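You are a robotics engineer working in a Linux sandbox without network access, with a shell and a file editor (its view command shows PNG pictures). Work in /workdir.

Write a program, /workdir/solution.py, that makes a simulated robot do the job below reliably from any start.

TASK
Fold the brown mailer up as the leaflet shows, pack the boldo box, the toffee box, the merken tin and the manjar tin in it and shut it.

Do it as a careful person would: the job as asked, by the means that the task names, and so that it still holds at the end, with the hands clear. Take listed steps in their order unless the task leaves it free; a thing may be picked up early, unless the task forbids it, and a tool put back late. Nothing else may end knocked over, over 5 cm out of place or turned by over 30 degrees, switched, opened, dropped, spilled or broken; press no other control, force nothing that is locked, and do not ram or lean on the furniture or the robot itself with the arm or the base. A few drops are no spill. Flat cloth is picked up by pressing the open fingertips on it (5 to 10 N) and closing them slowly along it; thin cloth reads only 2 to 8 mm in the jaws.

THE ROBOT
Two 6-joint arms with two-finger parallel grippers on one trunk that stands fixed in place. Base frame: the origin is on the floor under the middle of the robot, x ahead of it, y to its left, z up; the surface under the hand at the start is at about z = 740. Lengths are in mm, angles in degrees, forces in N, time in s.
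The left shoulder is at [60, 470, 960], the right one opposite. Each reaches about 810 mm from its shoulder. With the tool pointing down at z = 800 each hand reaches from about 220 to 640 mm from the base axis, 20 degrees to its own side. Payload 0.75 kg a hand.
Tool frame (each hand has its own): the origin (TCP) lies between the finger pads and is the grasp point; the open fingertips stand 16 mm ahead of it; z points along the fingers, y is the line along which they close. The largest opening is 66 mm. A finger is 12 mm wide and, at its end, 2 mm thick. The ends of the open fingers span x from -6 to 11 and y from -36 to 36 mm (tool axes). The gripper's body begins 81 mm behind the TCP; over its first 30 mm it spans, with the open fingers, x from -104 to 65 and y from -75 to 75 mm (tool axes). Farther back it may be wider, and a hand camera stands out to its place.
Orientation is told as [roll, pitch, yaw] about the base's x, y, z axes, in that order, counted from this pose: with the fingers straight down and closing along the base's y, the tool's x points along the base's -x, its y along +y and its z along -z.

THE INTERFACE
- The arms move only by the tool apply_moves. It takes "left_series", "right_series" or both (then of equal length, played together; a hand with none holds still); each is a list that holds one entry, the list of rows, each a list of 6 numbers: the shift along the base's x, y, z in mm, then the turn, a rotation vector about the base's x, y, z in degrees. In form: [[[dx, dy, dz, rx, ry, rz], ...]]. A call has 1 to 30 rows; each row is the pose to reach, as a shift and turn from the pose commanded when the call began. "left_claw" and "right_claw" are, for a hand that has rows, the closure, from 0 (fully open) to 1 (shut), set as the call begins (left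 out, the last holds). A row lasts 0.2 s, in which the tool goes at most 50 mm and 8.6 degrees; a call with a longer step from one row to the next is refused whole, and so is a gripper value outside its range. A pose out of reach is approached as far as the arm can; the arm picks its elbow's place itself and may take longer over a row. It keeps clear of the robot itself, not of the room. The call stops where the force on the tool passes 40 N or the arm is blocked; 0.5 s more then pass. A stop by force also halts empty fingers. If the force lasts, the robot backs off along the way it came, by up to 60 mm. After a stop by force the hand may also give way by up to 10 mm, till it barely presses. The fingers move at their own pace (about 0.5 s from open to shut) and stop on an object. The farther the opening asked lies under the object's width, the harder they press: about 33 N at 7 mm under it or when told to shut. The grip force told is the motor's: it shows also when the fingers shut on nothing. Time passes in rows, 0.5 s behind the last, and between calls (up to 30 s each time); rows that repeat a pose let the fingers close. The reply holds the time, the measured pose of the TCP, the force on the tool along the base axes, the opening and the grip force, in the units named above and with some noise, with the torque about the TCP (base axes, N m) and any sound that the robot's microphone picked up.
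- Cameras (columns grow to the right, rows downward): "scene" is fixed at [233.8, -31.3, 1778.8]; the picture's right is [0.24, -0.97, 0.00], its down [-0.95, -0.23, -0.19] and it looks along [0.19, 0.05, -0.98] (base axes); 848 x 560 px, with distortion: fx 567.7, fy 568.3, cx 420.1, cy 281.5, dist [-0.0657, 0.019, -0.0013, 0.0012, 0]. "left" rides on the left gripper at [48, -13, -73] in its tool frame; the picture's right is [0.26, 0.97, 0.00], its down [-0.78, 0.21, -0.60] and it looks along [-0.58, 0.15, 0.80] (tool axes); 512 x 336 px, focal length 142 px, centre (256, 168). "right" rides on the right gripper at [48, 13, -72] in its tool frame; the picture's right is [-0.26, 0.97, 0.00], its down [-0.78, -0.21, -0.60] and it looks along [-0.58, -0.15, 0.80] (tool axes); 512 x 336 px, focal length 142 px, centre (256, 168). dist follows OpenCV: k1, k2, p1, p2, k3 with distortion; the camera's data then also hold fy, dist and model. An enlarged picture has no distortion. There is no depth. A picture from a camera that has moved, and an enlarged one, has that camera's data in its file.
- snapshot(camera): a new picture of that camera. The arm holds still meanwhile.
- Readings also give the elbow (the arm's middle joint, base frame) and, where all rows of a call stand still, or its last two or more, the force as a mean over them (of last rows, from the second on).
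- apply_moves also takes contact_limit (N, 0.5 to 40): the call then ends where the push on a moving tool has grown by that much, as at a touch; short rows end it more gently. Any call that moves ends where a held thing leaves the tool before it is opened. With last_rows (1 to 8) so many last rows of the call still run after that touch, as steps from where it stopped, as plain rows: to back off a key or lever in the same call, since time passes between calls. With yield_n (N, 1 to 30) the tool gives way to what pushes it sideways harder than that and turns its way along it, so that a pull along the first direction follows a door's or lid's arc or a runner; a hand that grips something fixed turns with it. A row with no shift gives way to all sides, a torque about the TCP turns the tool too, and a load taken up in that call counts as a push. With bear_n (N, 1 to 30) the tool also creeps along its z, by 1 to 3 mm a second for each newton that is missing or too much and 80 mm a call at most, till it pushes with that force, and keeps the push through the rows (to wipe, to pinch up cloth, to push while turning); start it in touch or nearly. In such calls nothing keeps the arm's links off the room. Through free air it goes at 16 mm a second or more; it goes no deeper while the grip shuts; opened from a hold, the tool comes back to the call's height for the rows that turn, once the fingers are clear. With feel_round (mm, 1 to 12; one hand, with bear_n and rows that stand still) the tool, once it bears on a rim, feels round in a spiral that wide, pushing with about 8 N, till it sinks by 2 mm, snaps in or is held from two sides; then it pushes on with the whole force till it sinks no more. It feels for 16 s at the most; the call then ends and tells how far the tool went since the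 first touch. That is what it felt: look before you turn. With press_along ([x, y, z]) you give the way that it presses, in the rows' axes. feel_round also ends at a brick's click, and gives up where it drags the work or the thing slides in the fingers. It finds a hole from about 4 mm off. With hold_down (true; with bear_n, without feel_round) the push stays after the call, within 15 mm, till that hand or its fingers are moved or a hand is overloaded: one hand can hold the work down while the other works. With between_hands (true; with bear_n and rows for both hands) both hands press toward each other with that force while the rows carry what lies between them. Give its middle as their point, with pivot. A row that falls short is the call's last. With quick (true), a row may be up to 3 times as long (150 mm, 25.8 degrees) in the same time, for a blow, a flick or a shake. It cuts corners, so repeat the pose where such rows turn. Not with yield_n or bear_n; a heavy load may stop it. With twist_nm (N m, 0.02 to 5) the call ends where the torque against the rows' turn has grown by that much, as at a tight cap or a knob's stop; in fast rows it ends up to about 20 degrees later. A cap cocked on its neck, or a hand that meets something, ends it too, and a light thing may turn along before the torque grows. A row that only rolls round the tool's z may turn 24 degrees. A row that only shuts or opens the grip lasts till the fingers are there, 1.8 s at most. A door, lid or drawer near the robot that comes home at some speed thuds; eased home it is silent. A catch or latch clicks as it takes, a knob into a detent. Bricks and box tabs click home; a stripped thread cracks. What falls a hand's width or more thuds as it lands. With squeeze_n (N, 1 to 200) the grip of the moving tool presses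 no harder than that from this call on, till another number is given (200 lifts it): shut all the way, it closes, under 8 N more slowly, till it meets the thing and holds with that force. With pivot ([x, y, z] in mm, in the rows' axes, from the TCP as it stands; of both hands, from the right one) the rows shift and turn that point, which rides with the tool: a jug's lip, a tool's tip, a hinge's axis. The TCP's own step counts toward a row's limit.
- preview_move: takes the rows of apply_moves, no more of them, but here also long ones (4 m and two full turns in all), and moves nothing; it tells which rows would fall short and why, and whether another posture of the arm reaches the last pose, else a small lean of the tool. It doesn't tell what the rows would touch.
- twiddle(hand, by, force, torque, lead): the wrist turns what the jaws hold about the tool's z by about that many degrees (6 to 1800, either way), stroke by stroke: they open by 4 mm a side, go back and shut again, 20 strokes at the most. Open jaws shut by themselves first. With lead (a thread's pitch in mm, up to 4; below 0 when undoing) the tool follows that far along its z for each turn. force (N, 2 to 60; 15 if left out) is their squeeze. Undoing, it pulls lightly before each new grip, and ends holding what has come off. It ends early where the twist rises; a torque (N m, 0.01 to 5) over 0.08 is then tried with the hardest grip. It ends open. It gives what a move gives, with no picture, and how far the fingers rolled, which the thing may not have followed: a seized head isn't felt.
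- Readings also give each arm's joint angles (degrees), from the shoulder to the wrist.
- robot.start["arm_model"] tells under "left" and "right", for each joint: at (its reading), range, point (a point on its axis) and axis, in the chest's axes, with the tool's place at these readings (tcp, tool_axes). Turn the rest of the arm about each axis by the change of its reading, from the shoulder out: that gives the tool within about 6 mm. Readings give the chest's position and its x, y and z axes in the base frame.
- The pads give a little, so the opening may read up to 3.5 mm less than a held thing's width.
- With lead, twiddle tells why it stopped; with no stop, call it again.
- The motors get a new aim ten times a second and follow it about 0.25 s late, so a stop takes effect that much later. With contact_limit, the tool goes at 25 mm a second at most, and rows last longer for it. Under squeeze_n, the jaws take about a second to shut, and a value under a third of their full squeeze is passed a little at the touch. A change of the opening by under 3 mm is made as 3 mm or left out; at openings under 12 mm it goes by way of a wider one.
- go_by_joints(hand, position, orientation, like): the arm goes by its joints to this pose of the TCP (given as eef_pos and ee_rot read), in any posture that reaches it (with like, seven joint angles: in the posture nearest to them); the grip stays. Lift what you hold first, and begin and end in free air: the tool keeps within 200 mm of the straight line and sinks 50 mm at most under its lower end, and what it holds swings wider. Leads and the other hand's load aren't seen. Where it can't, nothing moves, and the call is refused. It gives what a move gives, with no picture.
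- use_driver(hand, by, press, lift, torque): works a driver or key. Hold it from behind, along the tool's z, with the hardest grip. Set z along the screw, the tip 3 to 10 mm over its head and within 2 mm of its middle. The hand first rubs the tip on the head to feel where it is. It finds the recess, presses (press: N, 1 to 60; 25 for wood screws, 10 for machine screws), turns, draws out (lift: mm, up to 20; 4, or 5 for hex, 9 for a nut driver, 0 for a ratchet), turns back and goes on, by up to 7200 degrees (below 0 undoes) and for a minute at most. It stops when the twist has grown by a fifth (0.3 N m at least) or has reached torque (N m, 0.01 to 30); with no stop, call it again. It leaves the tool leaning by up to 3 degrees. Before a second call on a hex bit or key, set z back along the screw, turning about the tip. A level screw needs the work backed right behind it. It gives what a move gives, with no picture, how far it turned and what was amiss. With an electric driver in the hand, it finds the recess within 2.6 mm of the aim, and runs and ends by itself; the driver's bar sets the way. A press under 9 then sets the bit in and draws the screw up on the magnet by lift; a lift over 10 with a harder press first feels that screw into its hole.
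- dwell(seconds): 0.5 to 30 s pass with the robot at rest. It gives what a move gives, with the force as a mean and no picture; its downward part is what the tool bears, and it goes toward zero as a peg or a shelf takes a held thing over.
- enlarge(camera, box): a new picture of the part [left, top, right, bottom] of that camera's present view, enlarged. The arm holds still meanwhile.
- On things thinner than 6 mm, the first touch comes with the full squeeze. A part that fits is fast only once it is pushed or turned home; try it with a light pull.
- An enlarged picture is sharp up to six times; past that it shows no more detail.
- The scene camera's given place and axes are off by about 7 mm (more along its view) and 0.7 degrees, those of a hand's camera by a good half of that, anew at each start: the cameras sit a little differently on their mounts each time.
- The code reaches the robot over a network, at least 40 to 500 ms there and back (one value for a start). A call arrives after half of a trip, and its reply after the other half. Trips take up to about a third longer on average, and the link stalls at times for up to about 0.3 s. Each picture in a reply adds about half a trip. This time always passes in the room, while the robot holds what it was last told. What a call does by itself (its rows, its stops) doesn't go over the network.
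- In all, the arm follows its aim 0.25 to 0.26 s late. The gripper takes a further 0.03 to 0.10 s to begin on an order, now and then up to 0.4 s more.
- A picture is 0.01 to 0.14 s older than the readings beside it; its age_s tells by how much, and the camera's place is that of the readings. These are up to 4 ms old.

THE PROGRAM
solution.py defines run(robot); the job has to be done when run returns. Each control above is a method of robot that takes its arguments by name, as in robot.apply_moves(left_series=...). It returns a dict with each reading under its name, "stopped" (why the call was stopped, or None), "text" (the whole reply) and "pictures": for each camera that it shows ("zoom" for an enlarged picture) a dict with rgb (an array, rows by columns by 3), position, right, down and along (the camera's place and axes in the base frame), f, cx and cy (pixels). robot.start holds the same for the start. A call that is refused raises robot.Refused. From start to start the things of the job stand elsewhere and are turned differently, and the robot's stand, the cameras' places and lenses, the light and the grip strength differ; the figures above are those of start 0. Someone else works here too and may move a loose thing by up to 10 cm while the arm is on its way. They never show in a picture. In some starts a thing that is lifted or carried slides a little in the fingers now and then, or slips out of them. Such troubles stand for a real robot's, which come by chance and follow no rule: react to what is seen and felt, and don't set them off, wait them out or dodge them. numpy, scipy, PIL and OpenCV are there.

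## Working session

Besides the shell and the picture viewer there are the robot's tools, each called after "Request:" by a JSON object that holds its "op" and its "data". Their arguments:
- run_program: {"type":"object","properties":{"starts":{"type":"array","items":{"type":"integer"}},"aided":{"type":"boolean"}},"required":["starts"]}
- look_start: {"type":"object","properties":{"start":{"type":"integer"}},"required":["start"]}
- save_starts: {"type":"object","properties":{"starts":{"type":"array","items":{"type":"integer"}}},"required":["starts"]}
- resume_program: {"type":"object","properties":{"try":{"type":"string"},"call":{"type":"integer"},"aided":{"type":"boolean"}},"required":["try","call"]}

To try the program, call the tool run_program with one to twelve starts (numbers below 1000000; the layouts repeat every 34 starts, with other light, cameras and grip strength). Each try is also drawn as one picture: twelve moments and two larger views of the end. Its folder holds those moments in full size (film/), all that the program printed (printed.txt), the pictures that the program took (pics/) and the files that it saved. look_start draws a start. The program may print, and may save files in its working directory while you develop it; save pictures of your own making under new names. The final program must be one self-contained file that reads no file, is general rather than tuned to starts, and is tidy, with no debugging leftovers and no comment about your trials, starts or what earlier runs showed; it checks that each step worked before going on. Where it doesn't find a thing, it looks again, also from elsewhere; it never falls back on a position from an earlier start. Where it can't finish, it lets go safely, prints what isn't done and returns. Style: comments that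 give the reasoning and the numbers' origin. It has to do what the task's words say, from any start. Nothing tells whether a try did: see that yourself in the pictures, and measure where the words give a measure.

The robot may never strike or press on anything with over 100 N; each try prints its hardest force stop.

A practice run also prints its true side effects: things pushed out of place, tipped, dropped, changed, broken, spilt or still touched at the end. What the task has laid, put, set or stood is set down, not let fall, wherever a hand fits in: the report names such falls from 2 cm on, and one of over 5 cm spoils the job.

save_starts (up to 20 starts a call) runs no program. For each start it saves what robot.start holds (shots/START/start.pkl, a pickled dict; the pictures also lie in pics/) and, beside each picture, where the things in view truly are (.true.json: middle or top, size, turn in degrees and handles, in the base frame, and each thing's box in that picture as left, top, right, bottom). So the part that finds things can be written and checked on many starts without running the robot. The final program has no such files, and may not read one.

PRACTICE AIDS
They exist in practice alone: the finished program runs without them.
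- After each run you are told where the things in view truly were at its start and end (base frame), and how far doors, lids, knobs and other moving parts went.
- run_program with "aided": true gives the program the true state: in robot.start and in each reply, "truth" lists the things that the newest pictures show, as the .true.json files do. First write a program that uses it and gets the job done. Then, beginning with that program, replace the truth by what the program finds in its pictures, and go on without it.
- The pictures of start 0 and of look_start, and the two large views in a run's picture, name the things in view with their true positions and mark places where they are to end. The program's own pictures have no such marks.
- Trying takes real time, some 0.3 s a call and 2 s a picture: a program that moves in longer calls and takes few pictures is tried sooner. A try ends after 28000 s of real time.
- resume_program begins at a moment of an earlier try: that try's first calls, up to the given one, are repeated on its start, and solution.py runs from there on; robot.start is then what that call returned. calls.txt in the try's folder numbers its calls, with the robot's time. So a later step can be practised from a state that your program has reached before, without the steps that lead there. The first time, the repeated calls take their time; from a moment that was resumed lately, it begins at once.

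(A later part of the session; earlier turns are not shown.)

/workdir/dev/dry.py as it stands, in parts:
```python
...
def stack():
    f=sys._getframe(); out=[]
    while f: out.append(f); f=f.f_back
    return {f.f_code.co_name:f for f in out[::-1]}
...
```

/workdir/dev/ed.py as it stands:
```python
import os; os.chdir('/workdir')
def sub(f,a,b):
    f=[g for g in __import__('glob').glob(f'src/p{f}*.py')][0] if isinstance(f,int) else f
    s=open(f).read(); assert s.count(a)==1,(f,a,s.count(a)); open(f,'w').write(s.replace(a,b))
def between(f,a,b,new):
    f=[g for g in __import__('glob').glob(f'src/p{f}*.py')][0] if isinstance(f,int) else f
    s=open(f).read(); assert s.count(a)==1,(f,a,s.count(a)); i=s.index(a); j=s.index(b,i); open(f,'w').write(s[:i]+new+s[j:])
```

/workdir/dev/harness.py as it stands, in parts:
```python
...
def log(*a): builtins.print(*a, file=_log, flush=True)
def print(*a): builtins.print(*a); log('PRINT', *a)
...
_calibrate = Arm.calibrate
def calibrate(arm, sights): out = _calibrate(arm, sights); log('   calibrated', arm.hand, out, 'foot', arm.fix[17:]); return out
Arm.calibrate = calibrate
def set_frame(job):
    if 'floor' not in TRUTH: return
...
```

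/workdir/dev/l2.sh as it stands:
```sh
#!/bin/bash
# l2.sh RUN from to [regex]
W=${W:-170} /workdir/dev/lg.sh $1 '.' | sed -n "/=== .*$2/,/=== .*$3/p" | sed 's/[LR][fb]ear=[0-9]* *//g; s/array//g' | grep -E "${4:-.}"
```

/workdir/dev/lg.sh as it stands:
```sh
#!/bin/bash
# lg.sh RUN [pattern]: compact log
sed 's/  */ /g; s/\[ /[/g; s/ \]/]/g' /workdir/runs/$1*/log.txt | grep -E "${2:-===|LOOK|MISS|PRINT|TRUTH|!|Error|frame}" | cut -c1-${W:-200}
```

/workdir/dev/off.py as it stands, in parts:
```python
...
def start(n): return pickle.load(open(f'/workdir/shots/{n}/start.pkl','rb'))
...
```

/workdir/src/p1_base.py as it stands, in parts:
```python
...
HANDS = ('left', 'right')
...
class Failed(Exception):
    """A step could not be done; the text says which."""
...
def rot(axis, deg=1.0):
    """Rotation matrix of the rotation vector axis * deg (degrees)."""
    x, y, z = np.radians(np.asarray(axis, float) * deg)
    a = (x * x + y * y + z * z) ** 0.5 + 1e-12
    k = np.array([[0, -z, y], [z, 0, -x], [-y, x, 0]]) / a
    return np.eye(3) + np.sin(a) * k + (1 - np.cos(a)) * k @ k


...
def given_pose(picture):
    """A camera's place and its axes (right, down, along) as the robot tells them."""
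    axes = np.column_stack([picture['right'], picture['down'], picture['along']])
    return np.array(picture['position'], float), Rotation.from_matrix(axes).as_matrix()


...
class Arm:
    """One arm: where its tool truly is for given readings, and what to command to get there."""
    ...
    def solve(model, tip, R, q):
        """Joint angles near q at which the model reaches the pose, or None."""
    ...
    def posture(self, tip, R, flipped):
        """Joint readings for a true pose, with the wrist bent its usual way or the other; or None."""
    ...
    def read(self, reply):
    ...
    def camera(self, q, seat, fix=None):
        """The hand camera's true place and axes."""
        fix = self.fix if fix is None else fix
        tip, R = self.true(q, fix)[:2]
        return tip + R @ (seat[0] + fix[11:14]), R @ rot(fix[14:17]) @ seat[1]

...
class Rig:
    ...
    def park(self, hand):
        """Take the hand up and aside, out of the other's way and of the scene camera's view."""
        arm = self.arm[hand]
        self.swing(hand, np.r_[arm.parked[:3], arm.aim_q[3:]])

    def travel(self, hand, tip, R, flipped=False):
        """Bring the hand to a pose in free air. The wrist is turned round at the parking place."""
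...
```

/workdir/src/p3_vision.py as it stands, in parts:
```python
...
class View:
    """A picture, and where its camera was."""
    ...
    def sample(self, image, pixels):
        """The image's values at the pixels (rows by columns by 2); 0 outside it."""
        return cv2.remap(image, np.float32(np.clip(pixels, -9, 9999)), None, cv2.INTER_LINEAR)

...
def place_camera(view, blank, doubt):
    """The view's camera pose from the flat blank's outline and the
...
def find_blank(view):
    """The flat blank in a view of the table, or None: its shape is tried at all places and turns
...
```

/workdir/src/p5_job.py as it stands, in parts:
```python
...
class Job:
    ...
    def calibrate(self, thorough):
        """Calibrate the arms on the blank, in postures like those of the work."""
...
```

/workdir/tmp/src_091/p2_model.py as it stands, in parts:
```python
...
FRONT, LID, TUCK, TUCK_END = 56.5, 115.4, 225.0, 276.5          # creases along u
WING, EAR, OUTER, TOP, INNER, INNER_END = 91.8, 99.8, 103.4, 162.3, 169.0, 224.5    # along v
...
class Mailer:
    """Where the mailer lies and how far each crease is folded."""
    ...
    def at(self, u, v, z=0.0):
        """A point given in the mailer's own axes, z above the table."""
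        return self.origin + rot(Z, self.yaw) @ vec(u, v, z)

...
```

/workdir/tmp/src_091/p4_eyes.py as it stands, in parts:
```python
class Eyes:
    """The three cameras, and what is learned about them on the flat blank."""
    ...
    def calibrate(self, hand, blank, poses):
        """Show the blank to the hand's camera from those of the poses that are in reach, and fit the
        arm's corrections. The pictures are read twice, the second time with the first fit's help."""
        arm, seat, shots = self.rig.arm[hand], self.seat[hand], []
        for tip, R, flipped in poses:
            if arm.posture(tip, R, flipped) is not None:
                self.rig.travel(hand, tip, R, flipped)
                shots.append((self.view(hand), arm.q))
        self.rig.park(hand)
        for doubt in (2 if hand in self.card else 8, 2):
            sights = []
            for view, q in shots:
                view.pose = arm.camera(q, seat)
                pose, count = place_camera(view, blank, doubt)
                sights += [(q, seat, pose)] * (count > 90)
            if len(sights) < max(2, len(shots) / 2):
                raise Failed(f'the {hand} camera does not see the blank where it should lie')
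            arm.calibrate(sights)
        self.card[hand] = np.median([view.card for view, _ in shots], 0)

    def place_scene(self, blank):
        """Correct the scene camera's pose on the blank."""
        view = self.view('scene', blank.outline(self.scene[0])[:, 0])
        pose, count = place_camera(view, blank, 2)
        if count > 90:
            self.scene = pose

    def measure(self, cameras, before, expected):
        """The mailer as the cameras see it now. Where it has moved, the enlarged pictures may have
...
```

View /workdir/tmp/v.png

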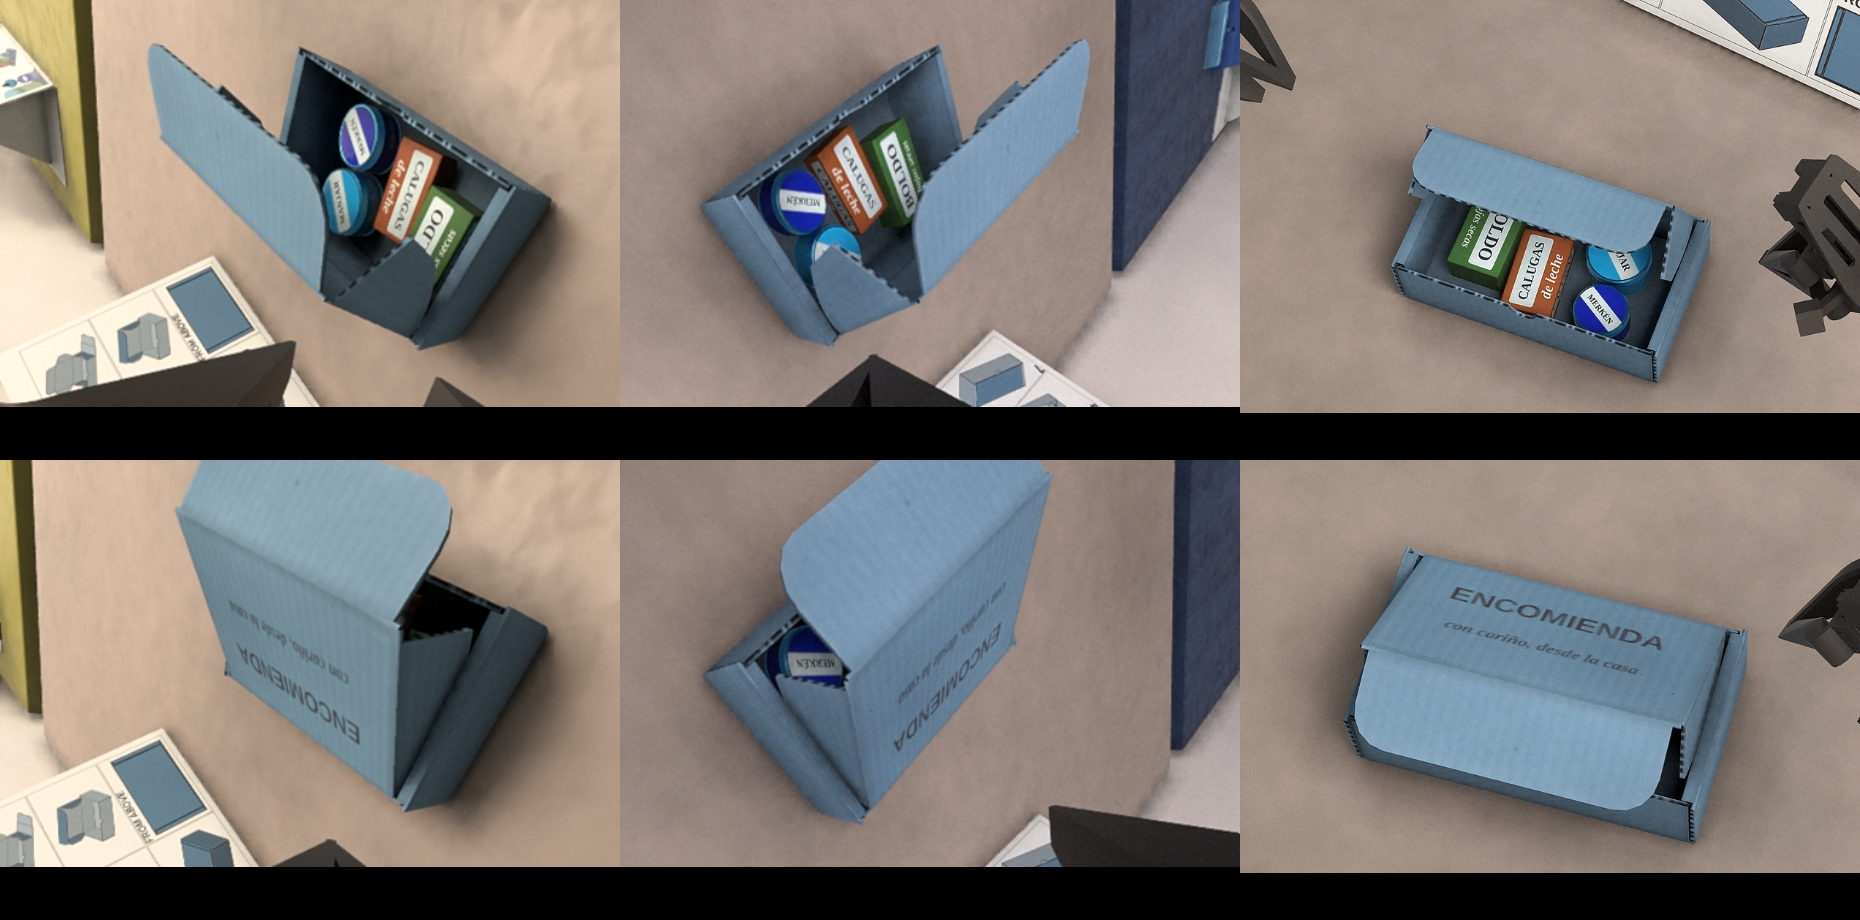

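```bash
cd /workdir; W=210 dev/l2.sh 091_start23 'the left wall' 'end' 'lift_edge|LOOK true|crease_top|PRINT|pin' | head -48; echo; for r in 091_start0 091_start20 091_start5; do W=170 dev/l2.sh $r 'the left wall' 'packing' 'lift_edge'; echo; done
```

```text
[444] pin:1120 r [-25.9 -38. 17.2] e [-3.9 -0.1 2.2] F [-6 -9 4] w0 
[445] pin:1121 r [-23.6 -39. 4.8] e [-1.6 -1. -0.6] F [-7 -7 20] w0 
[448] lift_edge:1208 l [-18.4 196.8 48.2] e [-3.4 1.6 1.3] F [2 -1 3] w66 
[449] lift_edge:1209 l [-17.8 196.6 15.3] e [-2.8 1.4 -1.6] F [-4 2 4] w66 
[450] lift_edge:1210 l [-12.1 191.5 6.6] e [2.9 -0.7 -0.3] F [-7 9 4] w66 
[451] lift_edge:1212 l [-11.7 191. 7.3] e [3.3 -1.2 0.4] F [-4 11 -7] w66 
[452] lift_edge:1213 l [-13. 153.7 63.5] e [2. -3.9 -0.5] F [-9 7 1] w66 
[453] lift_edge:1214 l [-13.3 195.4 40.4] e [1.7 -3.5 2.] F [11 -8 -6] w66 
[454] crease_top:1345 l [-12.3 232. 9.5] e [2.7 -2.4 3.5] F [-6 3 6] w0 
[455] crease_top:1346 l [-14. 119.5 28.7] e [1. 0.9 -1.4] F [-7 7 4] w0 
[457] crease_top:1348 l [-15.1 221.2 88.2] e [-0.1 0.2 -2.8] F [10 -4 -7] w0 
[458] unpin:1125 r [-20.5 -83.2 114.] e [1.5 -0.2 -2.7] F [9 11 -5] w0 
[465] LOOK true tilt 0 [390.5 2.7] -0.0 f=77 b=74 
[468] pin:1120 r [-20. -37.2 13.8] e [2. 0.8 -1.2] F [-6 -8 4] w0 
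[469] pin:1121 r [-22.5 -38.9 4.8] e [-0.5 -0.9 -0.6] F [4 6 14] w0 
[472] lift_edge:1208 l [-15.6 196.1 44.5] e [-0.6 0.9 -2.3] F [3 -1 4] w66 
[473] lift_edge:1209 l [-15.6 195.7 16.8] e [-0.6 0.5 -0.1] F [-2 1 4] w66 
[474] lift_edge:1210 l [-12.2 191.5 6.4] e [2.8 -0.7 -0.5] F [-7 10 10] w66 
[475] lift_edge:1212 l [-12.2 191.1 7.] e [2.8 -1.1 0.1] F [-4 10 -7] w66 
[476] lift_edge:1213 l [-15.4 154.5 62.1] e [-0.3 -3.1 -2.] F [-9 7 2] w66 
[477] lift_edge:1214 l [-13.1 197. 39.] e [1.9 -1.9 0.6] F [11 -8 -6] w66 
[478] crease_top:1345 l [-13. 233. 6.1] e [2. -1.4 0.1] F [-7 2 6] w0 
[479] crease_top:1346 l [-14.4 120.2 32.] e [0.6 1.6 1.9] F [-8 6 3] w0 
[481] crease_top:1348 l [-17.1 220.5 93.6] e [-2.1 -0.5 2.5] F [8 -3 -7] w0 
[482] unpin:1125 r [-22.1 -81.8 117.1] e [-0.1 1.2 0.4] F [10 10 -4] w0 
[489] LOOK true tilt 0 [391. 2.] -0.0 f=76 b=74 
[492] pin:1120 r [-21.3 -38.1 14.9] e [0.7 -0.1 -0.1] F [-8 -9 4] w0 
[493] pin:1121 r [-21.8 -39.6 4.8] e [0.2 -1.6 -0.7] F [-2 0 14] w0 
[496] lift_edge:1208 l [-14.4 194.8 46.] e [0.6 -0.4 -0.8] F [2 -2 4] w66 
[497] lift_edge:1209 l [-15.7 196. 17.] e [-0.7 0.7 0.1] F [2 -1 5] w66 
[498] lift_edge:1210 l [-15.9 193.8 6.2] e [-0.9 1.5 -0.7] F [-8 11 6] w66 
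[499] lift_edge:1212 l [-15. 192.7 6.8] e [0. 0.5 -0.1] F [1 8 -8] w66 
[500] lift_edge:1213 l [-17.4 157.8 65.6] e [-2.4 0.2 1.6] F [-9 7 2] w66 
[501] lift_edge:1214 l [-15.1 197.6 41.5] e [-0.1 -1.3 3.1] F [11 -6 -6] w66 
[502] crease_top:1345 l [-14.3 233.5 8.4] e [0.7 -0.9 2.4] F [-7 3 6] w0 
[503] crease_top:1346 l [-15.4 120. 29.9] e [-0.4 1.4 -0.2] F [-7 7 4] w0 
[505] crease_top:1348 l [-16. 220.6 90.6] e [-1. -0.4 -0.5] F [7 -3 -7] w0 
[506] unpin:1125 r [-24.4 -81.6 116.1] e [-2.4 1.3 -0.6] F [9 11 -4] w0 
[513] LOOK true tilt 0 [391.3 1.] -0.4 f=77 b=74 
[516] pin:1120 r [-21.7 -37.9 13.] e [0.3 0.1 -2.] F [-7 -7 4] w0 
[517] pin:1121 r [-23.2 -38.8 4.7] e [-1.2 -0.8 -0.7] F [5 5 12] w0 
[520] lift_edge:1208 l [-15.3 194.9 46.9] e [-0.3 -0.3 0.] F [3 0 4] w66 
[521] lift_edge:1209 l [-15.4 195.5 16.2] e [-0.4 0.2 -0.7] F [3 -1 4] w66 
[522] lift_edge:1210 l [-13.9 194.6 6.4] e [1.1 2.4 -0.5] F [-9 10 10] w66 
[523] lift_edge:1212 l [-14.5 190.8 7.1] e [0.5 -1.5 0.2] F [3 5 -6] w66 
[524] lift_edge:1213 l [-16.5 158.1 63.] e [-1.4 0.5 -1.1] F [-9 8 2] w66 
[525] lift_edge:1214 l [-16.6 199.8 39.] e [-1.6 0.9 0.6] F [10 -8 -6] w66 
[526] crease_top:1345 l [-15.5 234.6 6.3] e [-0.5 0.2 0.3] F [-6 3 6] w0 

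[411] lift_edge:1208 l [-16.1 195.1 45.1] e [-1.1 -0.1 -1.8] F [2 -1 4] w66 
[412] lift_edge:1209 l [-15.3 195.1 17.] e [-0.3 -0.1 0.1] F [3 -2 5] w66 
[413] lift_edge:1210 l [-14. 192.8 6.2] e [1. 0.6 -0.7] F [-8 10 8] w66 
[414] lift_edge:1212 l [-13.2 189.8 7.1] e [1.8 -2.4 0.3] F [0 6 -8] w66 
[415] lift_edge:1213 l [-11.8 161.9 63.4] e [3.2 4.3 -0.6] F [-5 7 4] w66 
[416] lift_edge:1214 l [-14.3 198.6 38.4] e [0.7 -0.4 -0.] F [11 -7 -6] w66 
[508] lift_edge:1208 r [-15.1 -194.4 47.6] e [-0.1 0.8 0.7] F [2 1 4] w66 
[509] lift_edge:1209 r [-16.3 -193.9 16.] e [-1.3 1.3 -0.9] F [3 2 4] w66 
[510] lift_edge:1210 r [-13.3 -194.7 6.7] e [1.7 -2.5 -0.1] F [-4 -8 12] w66 
[511] lift_edge:1212 r [-15.1 -189.5 7.8] e [-0. 2.7 1.] F [0 -5 -6] w66 
[512] lift_edge:1213 r [-13. -163.7 61.] e [1.9 -6.1 -3.] F [-9 -10 3] w66 
[513] lift_edge:1214 r [-14.3 -200.1 38.6] e [0.7 -1.2 0.1] F [11 8 -6] w66 

[438] lift_edge:1208 l [-16.7 194.6 45.5] e [-1.7 -0.6 -1.4] F [2 -1 5] w66 
[439] lift_edge:1209 l [-15.2 195.5 16.5] e [-0.2 0.2 -0.4] F [0 1 4] w66 
[440] lift_edge:1210 l [-14.2 192.8 6.1] e [0.8 0.6 -0.8] F [-5 8 4] w66 
[441] lift_edge:1212 l [-13.6 190.8 6.7] e [1.4 -1.4 -0.2] F [5 5 -8] w66 
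[442] lift_edge:1213 l [-11.2 162.1 63.1] e [3.8 4.5 -1.] F [-9 9 3] w66 
[443] lift_edge:1214 l [-14.8 198.2 39.2] e [0.2 -0.7 0.7] F [10 -6 -6] w66 
[540] lift_edge:1208 r [-15.2 -195.6 46.3] e [-0.2 -0.3 -0.6] F [3 1 4] w66 
[541] lift_edge:1209 r [-15.5 -194.6 17.3] e [-0.5 0.7 0.5] F [3 1 5] w66 
[542] lift_edge:1210 r [-14.4 -195.5 6.8] e [0.5 -3.3 -0.1] F [-11 -14 13] w66 
[543] lift_edge:1212 r [-14.4 -193.4 7.4] e [0.6 -1.2 0.6] F [-5 -12 -4] w66 
[544] lift_edge:1213 r [-13.6 -163.7 61.3] e [1.3 -6.2 -2.7] F [-11 -13 5] w66 
[545] lift_edge:1214 r [-14.4 -198.2 37.3] e [0.6 0.7 -1.1] F [11 8 -6] w66 

[420] lift_edge:1208 l [-14.2 195. 49.] e [0.8 -0.2 2.2] F [2 -1 4] w66 
[421] lift_edge:1209 l [-16.2 195.2 17.1] e [-1.2 -0. 0.2] F [2 -1 5] w66 
[422] lift_edge:1210 l [-12.6 193.4 6.3] e [2.4 1.1 -0.6] F [-8 11 8] w66 
[423] lift_edge:1212 l [-12.6 190.3 7.] e [2.4 -1.9 0.2] F [-1 6 -6] w66 
[424] lift_edge:1213 l [-12.7 162. 61.5] e [2.3 4.4 -2.5] F [-8 9 2] w66 
[425] lift_edge:1214 l [-14.6 198.1 38.9] e [0.4 -0.8 0.5] F [10 -7 -7] w66 
[519] lift_edge:1208 r [-16.7 -194.5 44.9] e [-1.7 0.8 -1.9] F [2 0 5] w66 
[520] lift_edge:1209 r [-15.7 -196.1 16.2] e [-0.8 -0.9 -0.7] F [-3 -2 2] w66 
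[521] lift_edge:1210 r [-14.1 -192.6 6.8] e [0.9 -0.4 -0.1] F [-7 -9 7] w66 
[522] lift_edge:1212 r [-12.8 -191.3 8.1] e [2.3 0.9 1.2] F [1 -7 -5] w66 
[523] lift_edge:1213 r [-11.4 -160.9 63.1] e [3.5 -3.3 -1.] F [-9 -10 2] w66 
[524] lift_edge:1214 r [-12.8 -197.3 40.8] e [2.3 1.6 2.4] F [10 7 -6] w66 
```

```bash
cd /workdir; grep -h "calibrated\|frame:" runs/091_start{14,0,20,23,5}/log.txt runs/090_start14/log.txt | cut -c1-200; W=200 dev/l2.sh 091_start14 'making room' 'end' 'drag|LOOK true|PRINT' | head -24
```

```text
   frame: mailer off by [  3.9 -10.3] -0.6
   calibrated left [ 0.8  2.1  5.9  6.7 16.2] foot [ -8.5 -10.6 -11.4  -0.2   0.7   0.5]
   calibrated left [1.2 1.3 4.1 2.3 5.6] foot [ -7.1 -11.1  -9.6  -0.7   0.    0.4]
   calibrated right [0.6 0.3 0.6 1.2 0.3] foot [-3.7 -6.9 -1.   0.4  0.  -0.2]
   calibrated right [0.5 0.2 0.4 0.7 0.2] foot [-3.1 -6.7 -1.1  0.4  0.1 -0.2]
   frame: mailer off by [ 3.5 -1.8] -0.3
   frame: mailer off by [-1.4  0.9] 0.5
   calibrated left [1.  0.7 0.7 0.5] foot [-6.4 -5.1 -4.5 -0.4 -0.1  0.3]
   calibrated left [1.  0.6 0.9 0.4] foot [-6.  -4.  -4.7 -0.3 -0.2  0.3]
   calibrated right [0.4 0.9 0.4 1.2 0.6] foot [ 8.4  0.7 -2.5  0.1 -0.5  0.1]
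   calibrated right [0.4 0.8 0.5 1.1 0.5] foot [ 8.5  1.1 -2.8  0.1 -0.5  0.1]
   frame: mailer off by [-1.9  0.2] 0.8
   calibrated left [0.9 1.  0.9 0.8 0.8 0.8 0.6 0.9 0.5] foot [-5.2 -7.3 -0.8 -0.3 -0.   0.3]
   calibrated left [0.8 0.9 0.9 0.7 0.7 0.8 0.5 0.9 0.4] foot [-5.2 -7.3 -0.5 -0.2 -0.   0.3]
   calibrated right [0.8 0.5 1.  1.7 1.1 0.6 1.5 0.8 1.2 0.6] foot [ 7.   0.4 -0.4 -0.  -0.2  0.1]
   calibrated right [0.8 0.4 0.8 1.4 1.1 0.5 1.6 0.9 1.2 0.6] foot [ 7.1  0.4 -0.5 -0.  -0.2  0.1]
   frame: mailer off by [-1.5 -0.7] 0.8
   frame: mailer off by [ -3.7 -20.7] 0.4
   calibrated left [0.9 0.7 4.1 2.9 5.4] foot [-16.9 -23.2  -2.2  -0.4  -0.1   0.1]
   calibrated left [1.1 0.6 0.5 1.2 0.6] foot [-12.5 -22.2  -0.4  -0.1  -0.1  -0.1]
   calibrated right [0.9 0.4 1.1 0.8 0.5] foot [  0.4 -16.    0.1   0.4  -0.5   0.2]
   calibrated right [0.7 0.5 0.8 0.7 0.5] foot [ -0.8 -16.   -0.3   0.4  -0.4   0.2]
   frame: mailer off by [0.1 2.6] -0.0
   calibrated left [1.3 1.1 0.8 0.6 1.4 0.3 0.6 0.7 0.2 0.7 0.6] foot [-8.3  0.  -0.4 -0.3  0.1 -0.1]
   calibrated left [1.1 1.4 0.7 0.7 1.1 0.3 0.7 1.  0.4 1.  0.5] foot [-8.2 -0.1 -0.4 -0.3  0.1 -0.1]
   calibrated right [0.6 0.8 0.4 0.8 0.4 1.  0.7 1.  0.9 0.6] foot [ 2.1  8.   0.2 -0.2  0.2  0.2]
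   calibrated right [0.6 1.  0.5 1.1 0.3 1.1 1.1 1.1 0.8 0.6] foot [ 1.9  8.3  0.1 -0.2  0.2  0.2]
   frame: mailer off by [0.4 2.5] -0.1
   frame: mailer off by [-5.   3.4] -1.1
   calibrated left [0.7 0.5 0.4 1.2 0.3] foot [ 3.4  6.2 -3.7  0.1 -0.6 -0.3]
   calibrated left [0.7 0.4 0.4 1.1 0.3] foot [ 3.6  6.5 -3.6  0.1 -0.6 -0.3]
   calibrated right [0.4 0.3 0.6 1.5 0.4] foot [-26.6   9.3   0.8   0.3   0.   -0.4]
   calibrated right [0.3 0.3 0.6 1.  0.4] foot [-26.6   9.2   1.5   0.3   0.1  -0.4]
   frame: mailer off by [ 1.9 -6.9] -0.8
   calibrated left [1.9 0.2 0.4 1.  1.9 1.2 0.6 1.6 1.1 0.9] foot [11.4 -7.7 -0.9 -0.  -0.3 -0.2]
   calibrated left [1.9 0.4 0.4 1.  1.6 1.4 0.7 1.5 1.2 0.9] foot [11.3 -8.  -0.4 -0.  -0.3 -0.2]
   calibrated right [1.3 0.6 0.7 1.  1.2 1.2 1.1 1.  1.7] foot [-21.2   0.7   1.5   0.2   0.3  -0.5]
   calibrated right [1.3 0.7 0.8 0.9 1.7 1.2 1.1 1.  1.5] foot [-20.7   1.    0.4   0.2   0.3  -0.5]
   frame: mailer off by [ 2.4 -6.9] -0.9
   frame: mailer off by [ 1.1 -7.4] 0.1
   calibrated left [0.7 0.4 0.5 1.  0.4] foot [ 1.  -7.4 -2.1 -0.3 -0.1 -0.1]
   calibrated left [0.6 0.3 0.5 0.8 0.4] foot [ 0.7 -7.3 -1.6 -0.3 -0.1 -0.1]
   calibrated right [0.4 0.9 0.5 1.4 0.7] foot [-2.4 -3.5 -1.2 -0.1 -0.8  0.2]
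   calibrated right [0.4 0.6 0.4 0.7 0.4] foot [-4.1 -3.2  0.1 -0.1 -0.7  0.2]
   frame: mailer off by [ 0.2 -3.9] 0.1
   calibrated left [1.1 0.8 0.4 0.8 1.  1.2 0.6 0.6 0.6 1.3 0.4] foot [-2.1 -7.  -2.5 -0.   0.3  0.1]
   calibrated left [1.1 0.7 0.7 0.9 0.9 1.5 0.7 0.7 0.7 0.8 0.4] foot [-2.2 -6.8 -2.6 -0.1  0.2  0. ]
   calibrated right [1.5 0.7 1.1 0.8 0.9 0.9 1.4 1.4 1.1 0.5] foot [-7.7  0.7 -0.2 -0.1 -0.4  0.2]
   calibrated right [1.2 1.  0.7 0.9 0.7 0.7 0.7 1.5 1.5 1.  0.6] foot [-7.6  0.9 -0.9 -0.1 -0.4  0.2]
   frame: mailer off by [ 0.9 -2.7] 0.2
   frame: mailer off by [  3.9 -10.3] -0.6
   calibrated left [1.3 1.7 4.8 2.4 4. ] foot [ -4.7 -10.   -9.5  -0.2  -0.1   0.3]
   calibrated left [0.6 1.  0.8 0.8 0.5] foot [ 0.4 -6.6 -4.6 -0.2 -0.4  0.1]
   calibrated right [0.8 0.7 0.5 1.6 0.3] foot [-1.7 -7.4 -3.3  0.4 -0.1 -0.2]
   calibrated right [0.6 0.5 0.3 0.8 0.4] foot [-1.5 -7.3 -3.   0.4 -0.1 -0.2]
   frame: mailer off by [ 2.5 -1.5] -0.3
   calibrated left [0.9 0.4 0.9 1.  1.4 0.9 1.3 1.9 0.7 1. ] foot [-1.8 -0.9 -2.1 -0.5  0.1  0.2]
   calibrated left [1.  0.4 0.8 0.7 1.3 0.9 1.1 2.  0.9 1. ] foot [-1.9 -1.1 -2.1 -0.5  0.   0.3]
   calibrated right [0.9 0.8 0.5 1.  1.5 1.8 2.  1.5 1.  0.7] foot [-4.7  3.1  0.9 -0.2  0.7 -0.3]
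   calibrated right [0.9 1.  0.5 0.6 0.8 1.7 2.  1.4 1.4 0.4] foot [-5.1  3.1  0.3 -0.1  0.7 -0.3]
   frame: mailer off by [ 2.6 -0.9] -0.3
[98] LOOK true tilt 0 [336.5 15.6] -14.6 
[101] drag:1158 l [0.1 179.2 12.1] e [0.4 1.1 -2.9] F [2 0 5] w0 
[104] drag:1158 r [1. -177.1 14.5] e [1.2 0.6 -0.5] F [1 1 6] w0 
[105] drag:1159 l [-5.5 178.7 -2.4] e [-5.1 2. -7.2] F [1 -1 3] w0 r [0.6 -178.2 3.7] e [0.5 -0.3 -1.1] F [2 2 19] w0 
[106] drag:1160 l [-78. 179.7 -2.4] e [-10.2 2.9 -7.2] F [8 -6 -8] w0 r [8.4 -169.5 3.7] e [-1.1 -1. -1.1] F [-12 -10 18] w0 
[107] drag:1165 l [-70. 178.4 -2.8] e [-10.9 2. -7.6] F [-7 5 3] w0 r [10.2 -167. 3.6] e [0.4 0.2 -1.2] F [-11 -10 18] w0 
[108] drag:1166 l [-74.9 206.1 88.2] e [1. -1.9 1.] F [0 0 -8] w0 r [17.2 -196.7 91.1] e [0.4 -0.5 -2.6] F [9 8 -6] w0 
[115] LOOK true tilt 0 [349.2 25.] -14.5 
[118] LOOK true tilt 0 [349.2 25.] -14.5 
[121] drag:1158 l [0.3 176.4 16.7] e [-0.2 -1.7 1.7] F [2 -2 4] w0 
[124] drag:1158 r [0.9 -178.1 11.7] e [0.9 -0.4 -3.3] F [2 2 4] w0 
[125] drag:1159 l [-6.8 183. -4.9] e [-5.4 6.6 -9.7] F [1 0 3] w0 r [0.5 -180.5 3.8] e [-0.1 -2.5 -1.] F [0 1 10] w0 
[126] drag:1160 l [-88.5 168. -4.1] e [-9.6 2.2 -8.9] F [9 -7 -8] w0 r [-0.8 -181.7 3.9] e [0.5 -2.6 -0.9] F [2 1 0] w0 
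[127] drag:1165 l [-82.2 168. -3.9] e [-11.1 2.4 -8.7] F [-7 6 4] w0 r [-0.8 -181.7 3.6] e [0.9 -4.6 -1.2] F [-7 -11 14] w0 
[128] drag:1165 l [-79.2 168.4 -3.8] e [-11. 2.5 -8.6] F [-8 5 2] w0 r [-0.7 -181.7 3.6] e [1.4 -6.7 -1.2] F [-6 -11 13] w0 
[129] drag:1166 l [-85.4 198.7 83.9] e [0.5 1. -2.3] F [0 0 -8] w0 r [7.1 -211.6 95.1] e [1.1 -0.9 1.5] F [9 9 -6] w0 
[136] LOOK true tilt 0 [347.5 25.3] -14.3 
[139] LOOK true tilt 0 [347.5 25.3] -14.3 
[142] drag:1158 l [-0.2 179.5 15.3] e [0.2 1.5 0.3] F [2 -2 4] w0 
[145] drag:1158 r [0.9 -177.4 16.2] e [1. 0.4 1.2] F [2 1 4] w0 
[146] drag:1159 l [-7.8 180.8 -5.6] e [-6.9 4.6 -10.4] F [-1 0 5] w0 r [-0.3 -178.9 3.6] e [-0.5 -0.8 -1.2] F [-2 0 13] w0 
[147] drag:1160 l [-85.8 166.6 -3.5] e [-10.2 1.5 -8.3] F [8 -6 -7] w0 r [-1.3 -181. 3.9] e [-1. -0.5 -0.9] F [5 8 2] w0 
[148] drag:1165 l [-79.2 167. -4.4] e [-11.9 1.4 -9.2] F [-7 5 4] w0 r [-1.3 -181.1 3.8] e [-1.8 -1. -1.] F [-6 -6 14] w0 
[149] drag:1165 l [-76.4 167.4 -4.5] e [-12.1 1.3 -9.3] F [-8 6 2] w0 r [-1.3 -181.1 3.8] e [-2.6 -1.5 -1.] F [-6 -7 14] w0 
```

```bash
cd /workdir/dev; cat > cal2.py <<'E'
exec(open('off.py').read()); import json,sys,time
from PIL import Image
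def load(f):
    pic=json.load(open(f[:-4]+'.json')); pic['rgb']=np.array(Image.open(f).convert('RGB')); return pic
class Stub: pass
def case(d):
    n=int(d.split('start')[-1]); st=start(n); files=sorted(glob.glob(d+'/pics/*.png'),key=lambda f:int(f.split('/')[-1].split('_')[0]))
    blank=find_blank(View(load([f for f in files if 'scene' in f][1])))
    for hand in HANDS:
        arm=Arm(hand,st); seat=arm.seat(st['pictures'][hand]); shots=[]; last=None
        for f in [f for f in files if f.endswith(hand+'.png')][1:6]:
            k=int(f.split('/')[-1].split('_')[0])
            if last and k-last>8: break
            last=k; pic=load(f); p,A=given_pose(pic); R=A@seat[1].T; tip=p-R@seat[0]
            q=arm.posture(tip,R,False); q=arm.solve(arm.chain,tip,R,q); shots.append((View(pic),q))
        yield hand,arm,seat,shots,blank
if __name__=='__main__':
  for d in sorted(glob.glob('../runs/'+sys.argv[1]+'*')):
    if not glob.glob(d+'/pics/01*_left.png'): continue
    for hand,arm,seat,shots,blank in case(d):
        t=time.time(); print(d[8:],hand)
        for doubt in eval(sys.argv[2]):
            sights=[];cs=[]
            for view,q in shots:
                view.pose=arm.camera(q,seat); pose,count=place_camera(view,blank,doubt); sights+=[(q,seat,pose)]*(count>90); cs.append(count)
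            print('    ',doubt,cs,arm.calibrate(sights),arm.fix[17:20],arm.fix[3:6])
E
timeout 500 python3 cal2.py '09[01]_start[12][40]' '(8,4,2)'
```

```text
090_start14 left
     8 [127, 153, 120, 112, 169] [ 0.8  1.5  7.1  8.1 19.8] [ -9.3 -11.7 -11.9] [ 2.4 -1.  -0.5]
     4 [134, 152, 133, 104, 188] [ 0.8  0.7  4.8  4.1 15.1] [ -7.2 -10.1 -12. ] [ 2.7 -0.7 -0.2]
     2 [131, 152, 134, 106, 144] [1.  1.  3.4 2.  6.3] [ -7.4 -11.2  -9.2] [ 2.8 -0.9 -0.2]
090_start14 right
     8 [143, 164, 200, 120, 162] [0.4 0.5 0.3 1.7 0.3] [-4.1 -7.1 -3.7] [ 1.8 -1.7  0.2]
     4 [138, 162, 198, 125, 168] [0.6 0.5 0.4 1.7 0.3] [-3.3 -7.1 -3.7] [ 1.8 -1.7  0.2]
     2 [141, 158, 200, 123, 162] [0.4 0.4 0.3 1.  0.3] [-3.7 -6.7 -3.1] [ 1.8 -1.8  0.1]
090_start20 left
     8 [147, 161, 161, 115, 159] [0.8 0.8 2.  1.8 1.8] [-16.6 -23.4  -2.8] [-1.8 -1.8 -3.2]
     4 [144, 160, 217, 128, 176] [1.  0.4 0.4 1.8 0.5] [-12.6 -21.9  -1.4] [-1.7 -1.7 -2.7]
     2 [146, 164, 220, 124, 170] [0.9 0.4 0.4 1.4 0.4] [-12.5 -21.3  -1.3] [-1.6 -1.7 -2.7]
090_start20 right
     8 [124, 146, 212, 100, 172] [1.  0.7 1.1 1.  0.4] [ -3.9 -15.2  -1.7] [-2.3 -0.1  1.2]
     4 [118, 149, 213, 97, 168] [0.8 0.6 0.9 0.9 0.4] [ -4.7 -15.7  -1.2] [-2.3 -0.1  1.2]
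     2 [116, 155, 216, 98, 168] [0.7 0.6 0.8 0.9 0.4] [ -4.4 -15.3  -1.6] [-2.3 -0.1  1.1]
091_start14 left
     8 [127, 150, 123, 111, 154] [ 0.7  2.1  6.3  7.3 17.3] [ -8.3 -10.7 -10.9] [ 2.5 -1.1 -0.3]
     4 [131, 140, 125, 108, 186] [ 0.9  0.8  3.7  3.7 11.9] [-6.7 -9.4 -9.7] [ 2.8 -0.7 -0. ]
     2 [129, 138, 170, 109, 185] [0.5 0.7 0.6 0.6 0.5] [-0.2 -7.9 -4.5] [ 2.9 -0.7  0.7]
091_start14 right
     8 [141, 161, 192, 120, 153] [0.5 0.4 0.3 1.1 0.1] [-3.8 -7.3 -2.8] [ 1.8 -1.8  0.2]
     4 [145, 161, 189, 121, 164] [0.5 0.4 0.3 1.2 0.1] [-3.4 -7.4 -2.8] [ 1.8 -1.8  0.2]
     2 [136, 157, 199, 123, 167] [0.4 0.5 0.2 0.8 0.2] [-3.3 -6.8 -3.4] [ 1.8 -1.7  0.1]
091_start20 left
     8 [151, 166, 153, 123, 170] [0.8 0.8 2.4 2.1 3.8] [-17.6 -22.7  -2.9] [-1.8 -1.7 -3.3]
     4 [149, 157, 216, 129, 176] [1.1 0.5 0.5 1.9 0.5] [-13.3 -21.4  -1.3] [-1.7 -1.7 -2.7]
     2 [149, 161, 213, 127, 174] [1.  0.5 0.5 1.5 0.5] [-13.2 -21.3  -1.5] [-1.7 -1.7 -2.7]
091_start20 right
     8 [124, 146, 215, 69, 164] [0.6 0.8 0.7 0.6] [ -2.2 -17.   -2. ] [-2.3 -0.2  1.5]
     4 [120, 145, 212, 95, 148] [0.6 0.7 0.6 0.6 0.4] [ -3.4 -17.2  -1.9] [-2.3 -0.1  1.4]
     2 [116, 147, 201, 98, 152] [0.5 0.6 0.6 0.3 0.5] [ -3.6 -16.8  -1.8] [-2.3 -0.2  1.3]
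```

```bash
cd /workdir; python3 - <<'E'
exec(open('/workdir/dev/ed.py').read())
between(4,'''        """Show the blank to the hand's camera''',"    def place_scene",'''        """Show the blank to the hand's camera from those of the poses that are in reach, and fit the
        arm's corrections."""
        arm, shots = self.rig.arm[hand], []
        for tip, R, flipped in poses:
            if arm.posture(tip, R, flipped) is not None:
                self.rig.travel(hand, tip, R, flipped)
                shots.append((self.view(hand), arm.q))
        self.rig.park(hand)
        self.fit_arm(hand, blank, shots)
        self.card[hand] = np.median([view.card for view, _ in shots], 0)

    def fit_arm(self, hand, blank, shots):
        """A picture may be misread while its pose is unsure. So each is read again from the pose that
        all the others give it, and the reading that meets the most edges counts."""
        arm, seat, sights, counts = self.rig.arm[hand], self.seat[hand], {}, {}
        for again, doubt in enumerate((2, 2) if hand in self.card else (8, 4, 2)):
            for k, (view, q) in enumerate(shots):
                if again and len(sights) > 1:
                    arm.calibrate([sight for j, sight in sights.items() if j != k])
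                view.pose = arm.camera(q, seat)
                pose, count = place_camera(view, blank, doubt)
                if count > max(90, 0.95 * counts.get(k, 0)):
                    sights[k], counts[k] = (q, seat, pose), count
        if len(sights) < max(2, len(shots) / 2) or np.median(arm.calibrate(list(sights.values()))) > 3:
            raise Failed(f'the {hand} camera does not see the blank where it should lie')

''')
sub('dev/harness.py',"def calibrate(arm, sights): out = _calibrate(arm, sights); log('   calibrated', arm.hand, out, 'foot', arm.fix[17:]); return out\nArm.calibrate = calibrate\n",
"""def calibrate(arm, sights): LAST['cal'] = _calibrate(arm, sights); return LAST['cal']
Arm.calibrate = calibrate
_fit_arm = Eyes.fit_arm
def fit_arm(eyes, hand, *a):
    try: _fit_arm(eyes, hand, *a)
    finally: log('   calibrated', hand, LAST.get('cal'), 'foot', eyes.rig.arm[hand].fix[17:])
Eyes.fit_arm = fit_arm
""")
E
cd dev; cat > cal3.py <<'E'
__name__='x'; exec(open('cal2.py').read())
_c=Arm.calibrate; L=[]
def c(a,s): L.append(_c(a,s)); return L[-1]
Arm.calibrate=c
for d in sorted(glob.glob('../runs/'+sys.argv[1]+'*')):
    if not glob.glob(d+'/pics/01*_left.png'): continue
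    for hand,arm,seat,shots,blank in case(d):
        t=time.time(); e=Stub(); e.rig=Stub(); e.rig.arm={hand:arm}; e.seat={hand:seat}; e.card={}
        Eyes.fit_arm(e,hand,blank,shots); print(d[8:],hand,L[-1],arm.fix[17:20],f'{time.time()-t:.1f}')
E
timeout 500 python3 cal3.py '09[01]_start'
```

```text
090_start0 left [0.5 0.5 0.6 0.4] [-6.3 -5.2 -5.1] 2.9
090_start0 right [0.3 0.7 0.4 0.6 0.4] [ 7.   2.7 -2.1] 4.6
090_start14 left [0.5 0.6 0.8 0.7 0.4] [-0.2 -9.  -4.4] 4.3
090_start14 right [0.4 0.3 0.3 0.9 0.3] [-4.  -5.9 -3.2] 4.3
090_start20 left [0.6 0.4 0.4 1.  0.4] [-12.2 -22.   -2.1] 4.6
090_start20 right [0.7 0.6 0.9 0.7 0.3] [ -4.4 -15.7  -1.4] 4.3
090_start23 left [0.5 0.8 0.6 0.6 0.4] [ 2.4  5.7 -3.2] 4.3
090_start23 right [0.4 0.4 0.7 1.2 0.4] [-27.7   8.8   1.4] 4.2
091_start0 left [0.6 0.5 0.8 0.3] [-5.7 -3.1 -5. ] 3.1
091_start0 right [0.3 0.6 0.4 1.  0.5] [ 7.1  0.9 -2. ] 4.2
091_start14 left [0.5 0.8 0.8 0.7 0.5] [ 0.7 -7.9 -5.1] 4.2
091_start14 right [0.5 0.4 0.3 0.7 0.1] [-2.7 -6.4 -3.4] 4.2
091_start20 left [0.7 0.5 0.5 1.1 0.4] [-13.1 -21.9  -2.1] 3.9
091_start20 right [0.7 0.5 0.6 0.4 0.4] [ -3.3 -17.   -1.8] 4.1
091_start23 left [0.5 0.6 0.6 0.7 0.4] [ 3.2  5.9 -2.7] 4.0
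091_start23 right [0.3 0.4 0.6 0.8 0.3] [-27.4   9.9   1. ] 4.2
091_start5 left [0.6 0.8 0.5 0.7 0.4] [-0.2 -6.3 -1.8] 4.0
091_start5 right [0.3 0.4 0.3 0.5 0.3] [-5.2 -3.2  0.5] 4.0
```

```bash
cd /workdir; python3 - <<'E'
exec(open('/workdir/dev/ed.py').read())
between(3,"def coloured_patches(view, name, card):","    mask = cv2.morphologyEx(np.uint8(mask), cv2.MORPH_OPEN",'''def colours(view, card):
    """For each good, the pixels that have its colour, and under 'tins' those of either tin. The card's
    colour in the same camera takes the cast out; 1.23, 1.02, 0.75 is the card against the grey table."""
    rgb = view.rgb / card * (1.23, 1.02, 0.75)
    r, g, b = (rgb / (rgb.sum(2, keepdims=True) + 0.12)).transpose(2, 0, 1)
    warm, green = r - b, g - (r + b) / 2
    red, yellow = (warm > 0.12) & (green < -0.045), (warm > 0.215) & (green > 0.02)
    return {'toffee box': warm < -0.11, 'boldo box': (green > 0.055) & (warm < 0.12), 'manjar tin': yellow,
            'merken tin': red, 'tins': red | yellow | (warm > 0.25)}


def areas_inside(view, mailer, card):
    """How much of each good's colour (mm2) shows over the box's floor, at the height of the goods' tops."""
    u, v = np.meshgrid(np.arange(-FRONT, FRONT), np.arange(-WING, WING))
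    pixels = view.pixels(mailer.at(0, 0, 30) + np.stack([u, v, 0 * u], -1) @ rot(Z, mailer.yaw).T)
    return {name: view.sample(np.float32(mask), pixels).sum() for name, mask in colours(view, card).items()}


def coloured_patches(view, name, card):
    """The pixels of each patch that has the good's colour."""
    masks = colours(view, card)
    own, red = masks[name], masks['merken tin']
    mask = masks['tins'] if 'tin' in name else own      # the red tin has a golden rim
''')
E
cd dev; cat > in1.py <<'E'
exec(open('off.py').read()); import sys
for f in sorted(glob.glob(f'../runs/{sys.argv[1]}*/look_*.pkl')):
    r=pickle.load(open(f,'rb'))
    if not r['true'] or r['true'][2]['right outer']<80 or len(r['views'])<3 or r['true'][2]['lid']>15: continue
    m=Mailer(*r['true']); o=[]
    for cam,(p,png,pose) in zip(('left','right','scene'),r['views']):
        v=View(dict(p,rgb=cv2.imdecode(png,1)),pose); o.append([int(a) for a in areas_inside(v,m,r['card'][cam]).values()][:4])
    print(f[8:],*o)
E
timeout 200 python3 in1.py 091
```

```text
091_start0/look_0602.pkl [0, 0, 2, 23] [0, 0, 0, 0] [0, 0, 15, 3]
091_start0/look_0619.pkl [0, 0, 0, 5] [0, 0, 0, 0] [0, 0, 26, 6]
091_start0/look_0639.pkl [1639, 0, 5, 0] [1256, 0, 0, 0] [1406, 0, 23, 6]
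091_start0/look_0660.pkl [1284, 2035, 56, 1] [1373, 2250, 0, 0] [1407, 1819, 82, 5]
091_start0/look_0680.pkl [1183, 2014, 67, 7] [1265, 2170, 4303, 0] [1405, 1823, 64, 3]
091_start0/look_0700.pkl [1303, 2011, 396, 1053] [1305, 2249, 86, 982] [1410, 1825, 234, 753]
091_start0/look_0725.pkl [1322, 2006, 430, 1110] [1312, 2223, 77, 989] [1412, 1816, 240, 760]
091_start0/look_0751.pkl [1324, 1958, 453, 1170] [1306, 2257, 83, 986] [1414, 1823, 238, 780]
091_start20/look_0630.pkl [0, 0, 4, 0] [0, 0, 0, 0] [0, 0, 0, 0]
091_start20/look_0644.pkl [0, 0, 1, 0] [0, 0, 0, 0] [0, 0, 0, 0]
091_start20/look_0664.pkl [1738, 0, 2, 0] [1244, 0, 0, 0] [1314, 0, 1, 0]
091_start20/look_0682.pkl [1313, 1949, 5, 0] [1438, 2943, 0, 0] [1357, 2532, 1, 0]
091_start20/look_0702.pkl [1199, 1855, 1492, 0] [1454, 2691, 1765, 0] [1368, 2392, 1575, 0]
091_start20/look_0722.pkl [1276, 1844, 1773, 1097] [1418, 2694, 1775, 974] [1360, 2391, 1577, 759]
091_start20/look_0748.pkl [1300, 1854, 1861, 1095] [1422, 2657, 1782, 978] [1360, 2389, 1595, 758]
091_start20/look_0774.pkl [1329, 1860, 1956, 1181] [1416, 2645, 1763, 971] [1351, 2399, 1605, 755]
091_start5/look_0616.pkl [0, 0, 0, 22] [0, 0, 0, 0] [0, 0, 1, 0]
091_start5/look_0653.pkl [0, 0, 5, 21] [0, 0, 0, 0] [0, 0, 0, 0]
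091_start5/look_0690.pkl [0, 0, 0, 7] [0, 0, 0, 0] [0, 0, 1, 0]
091_start5/look_0727.pkl [0, 0, 0, 9] [0, 0, 0, 0] [0, 0, 0, 0]
```

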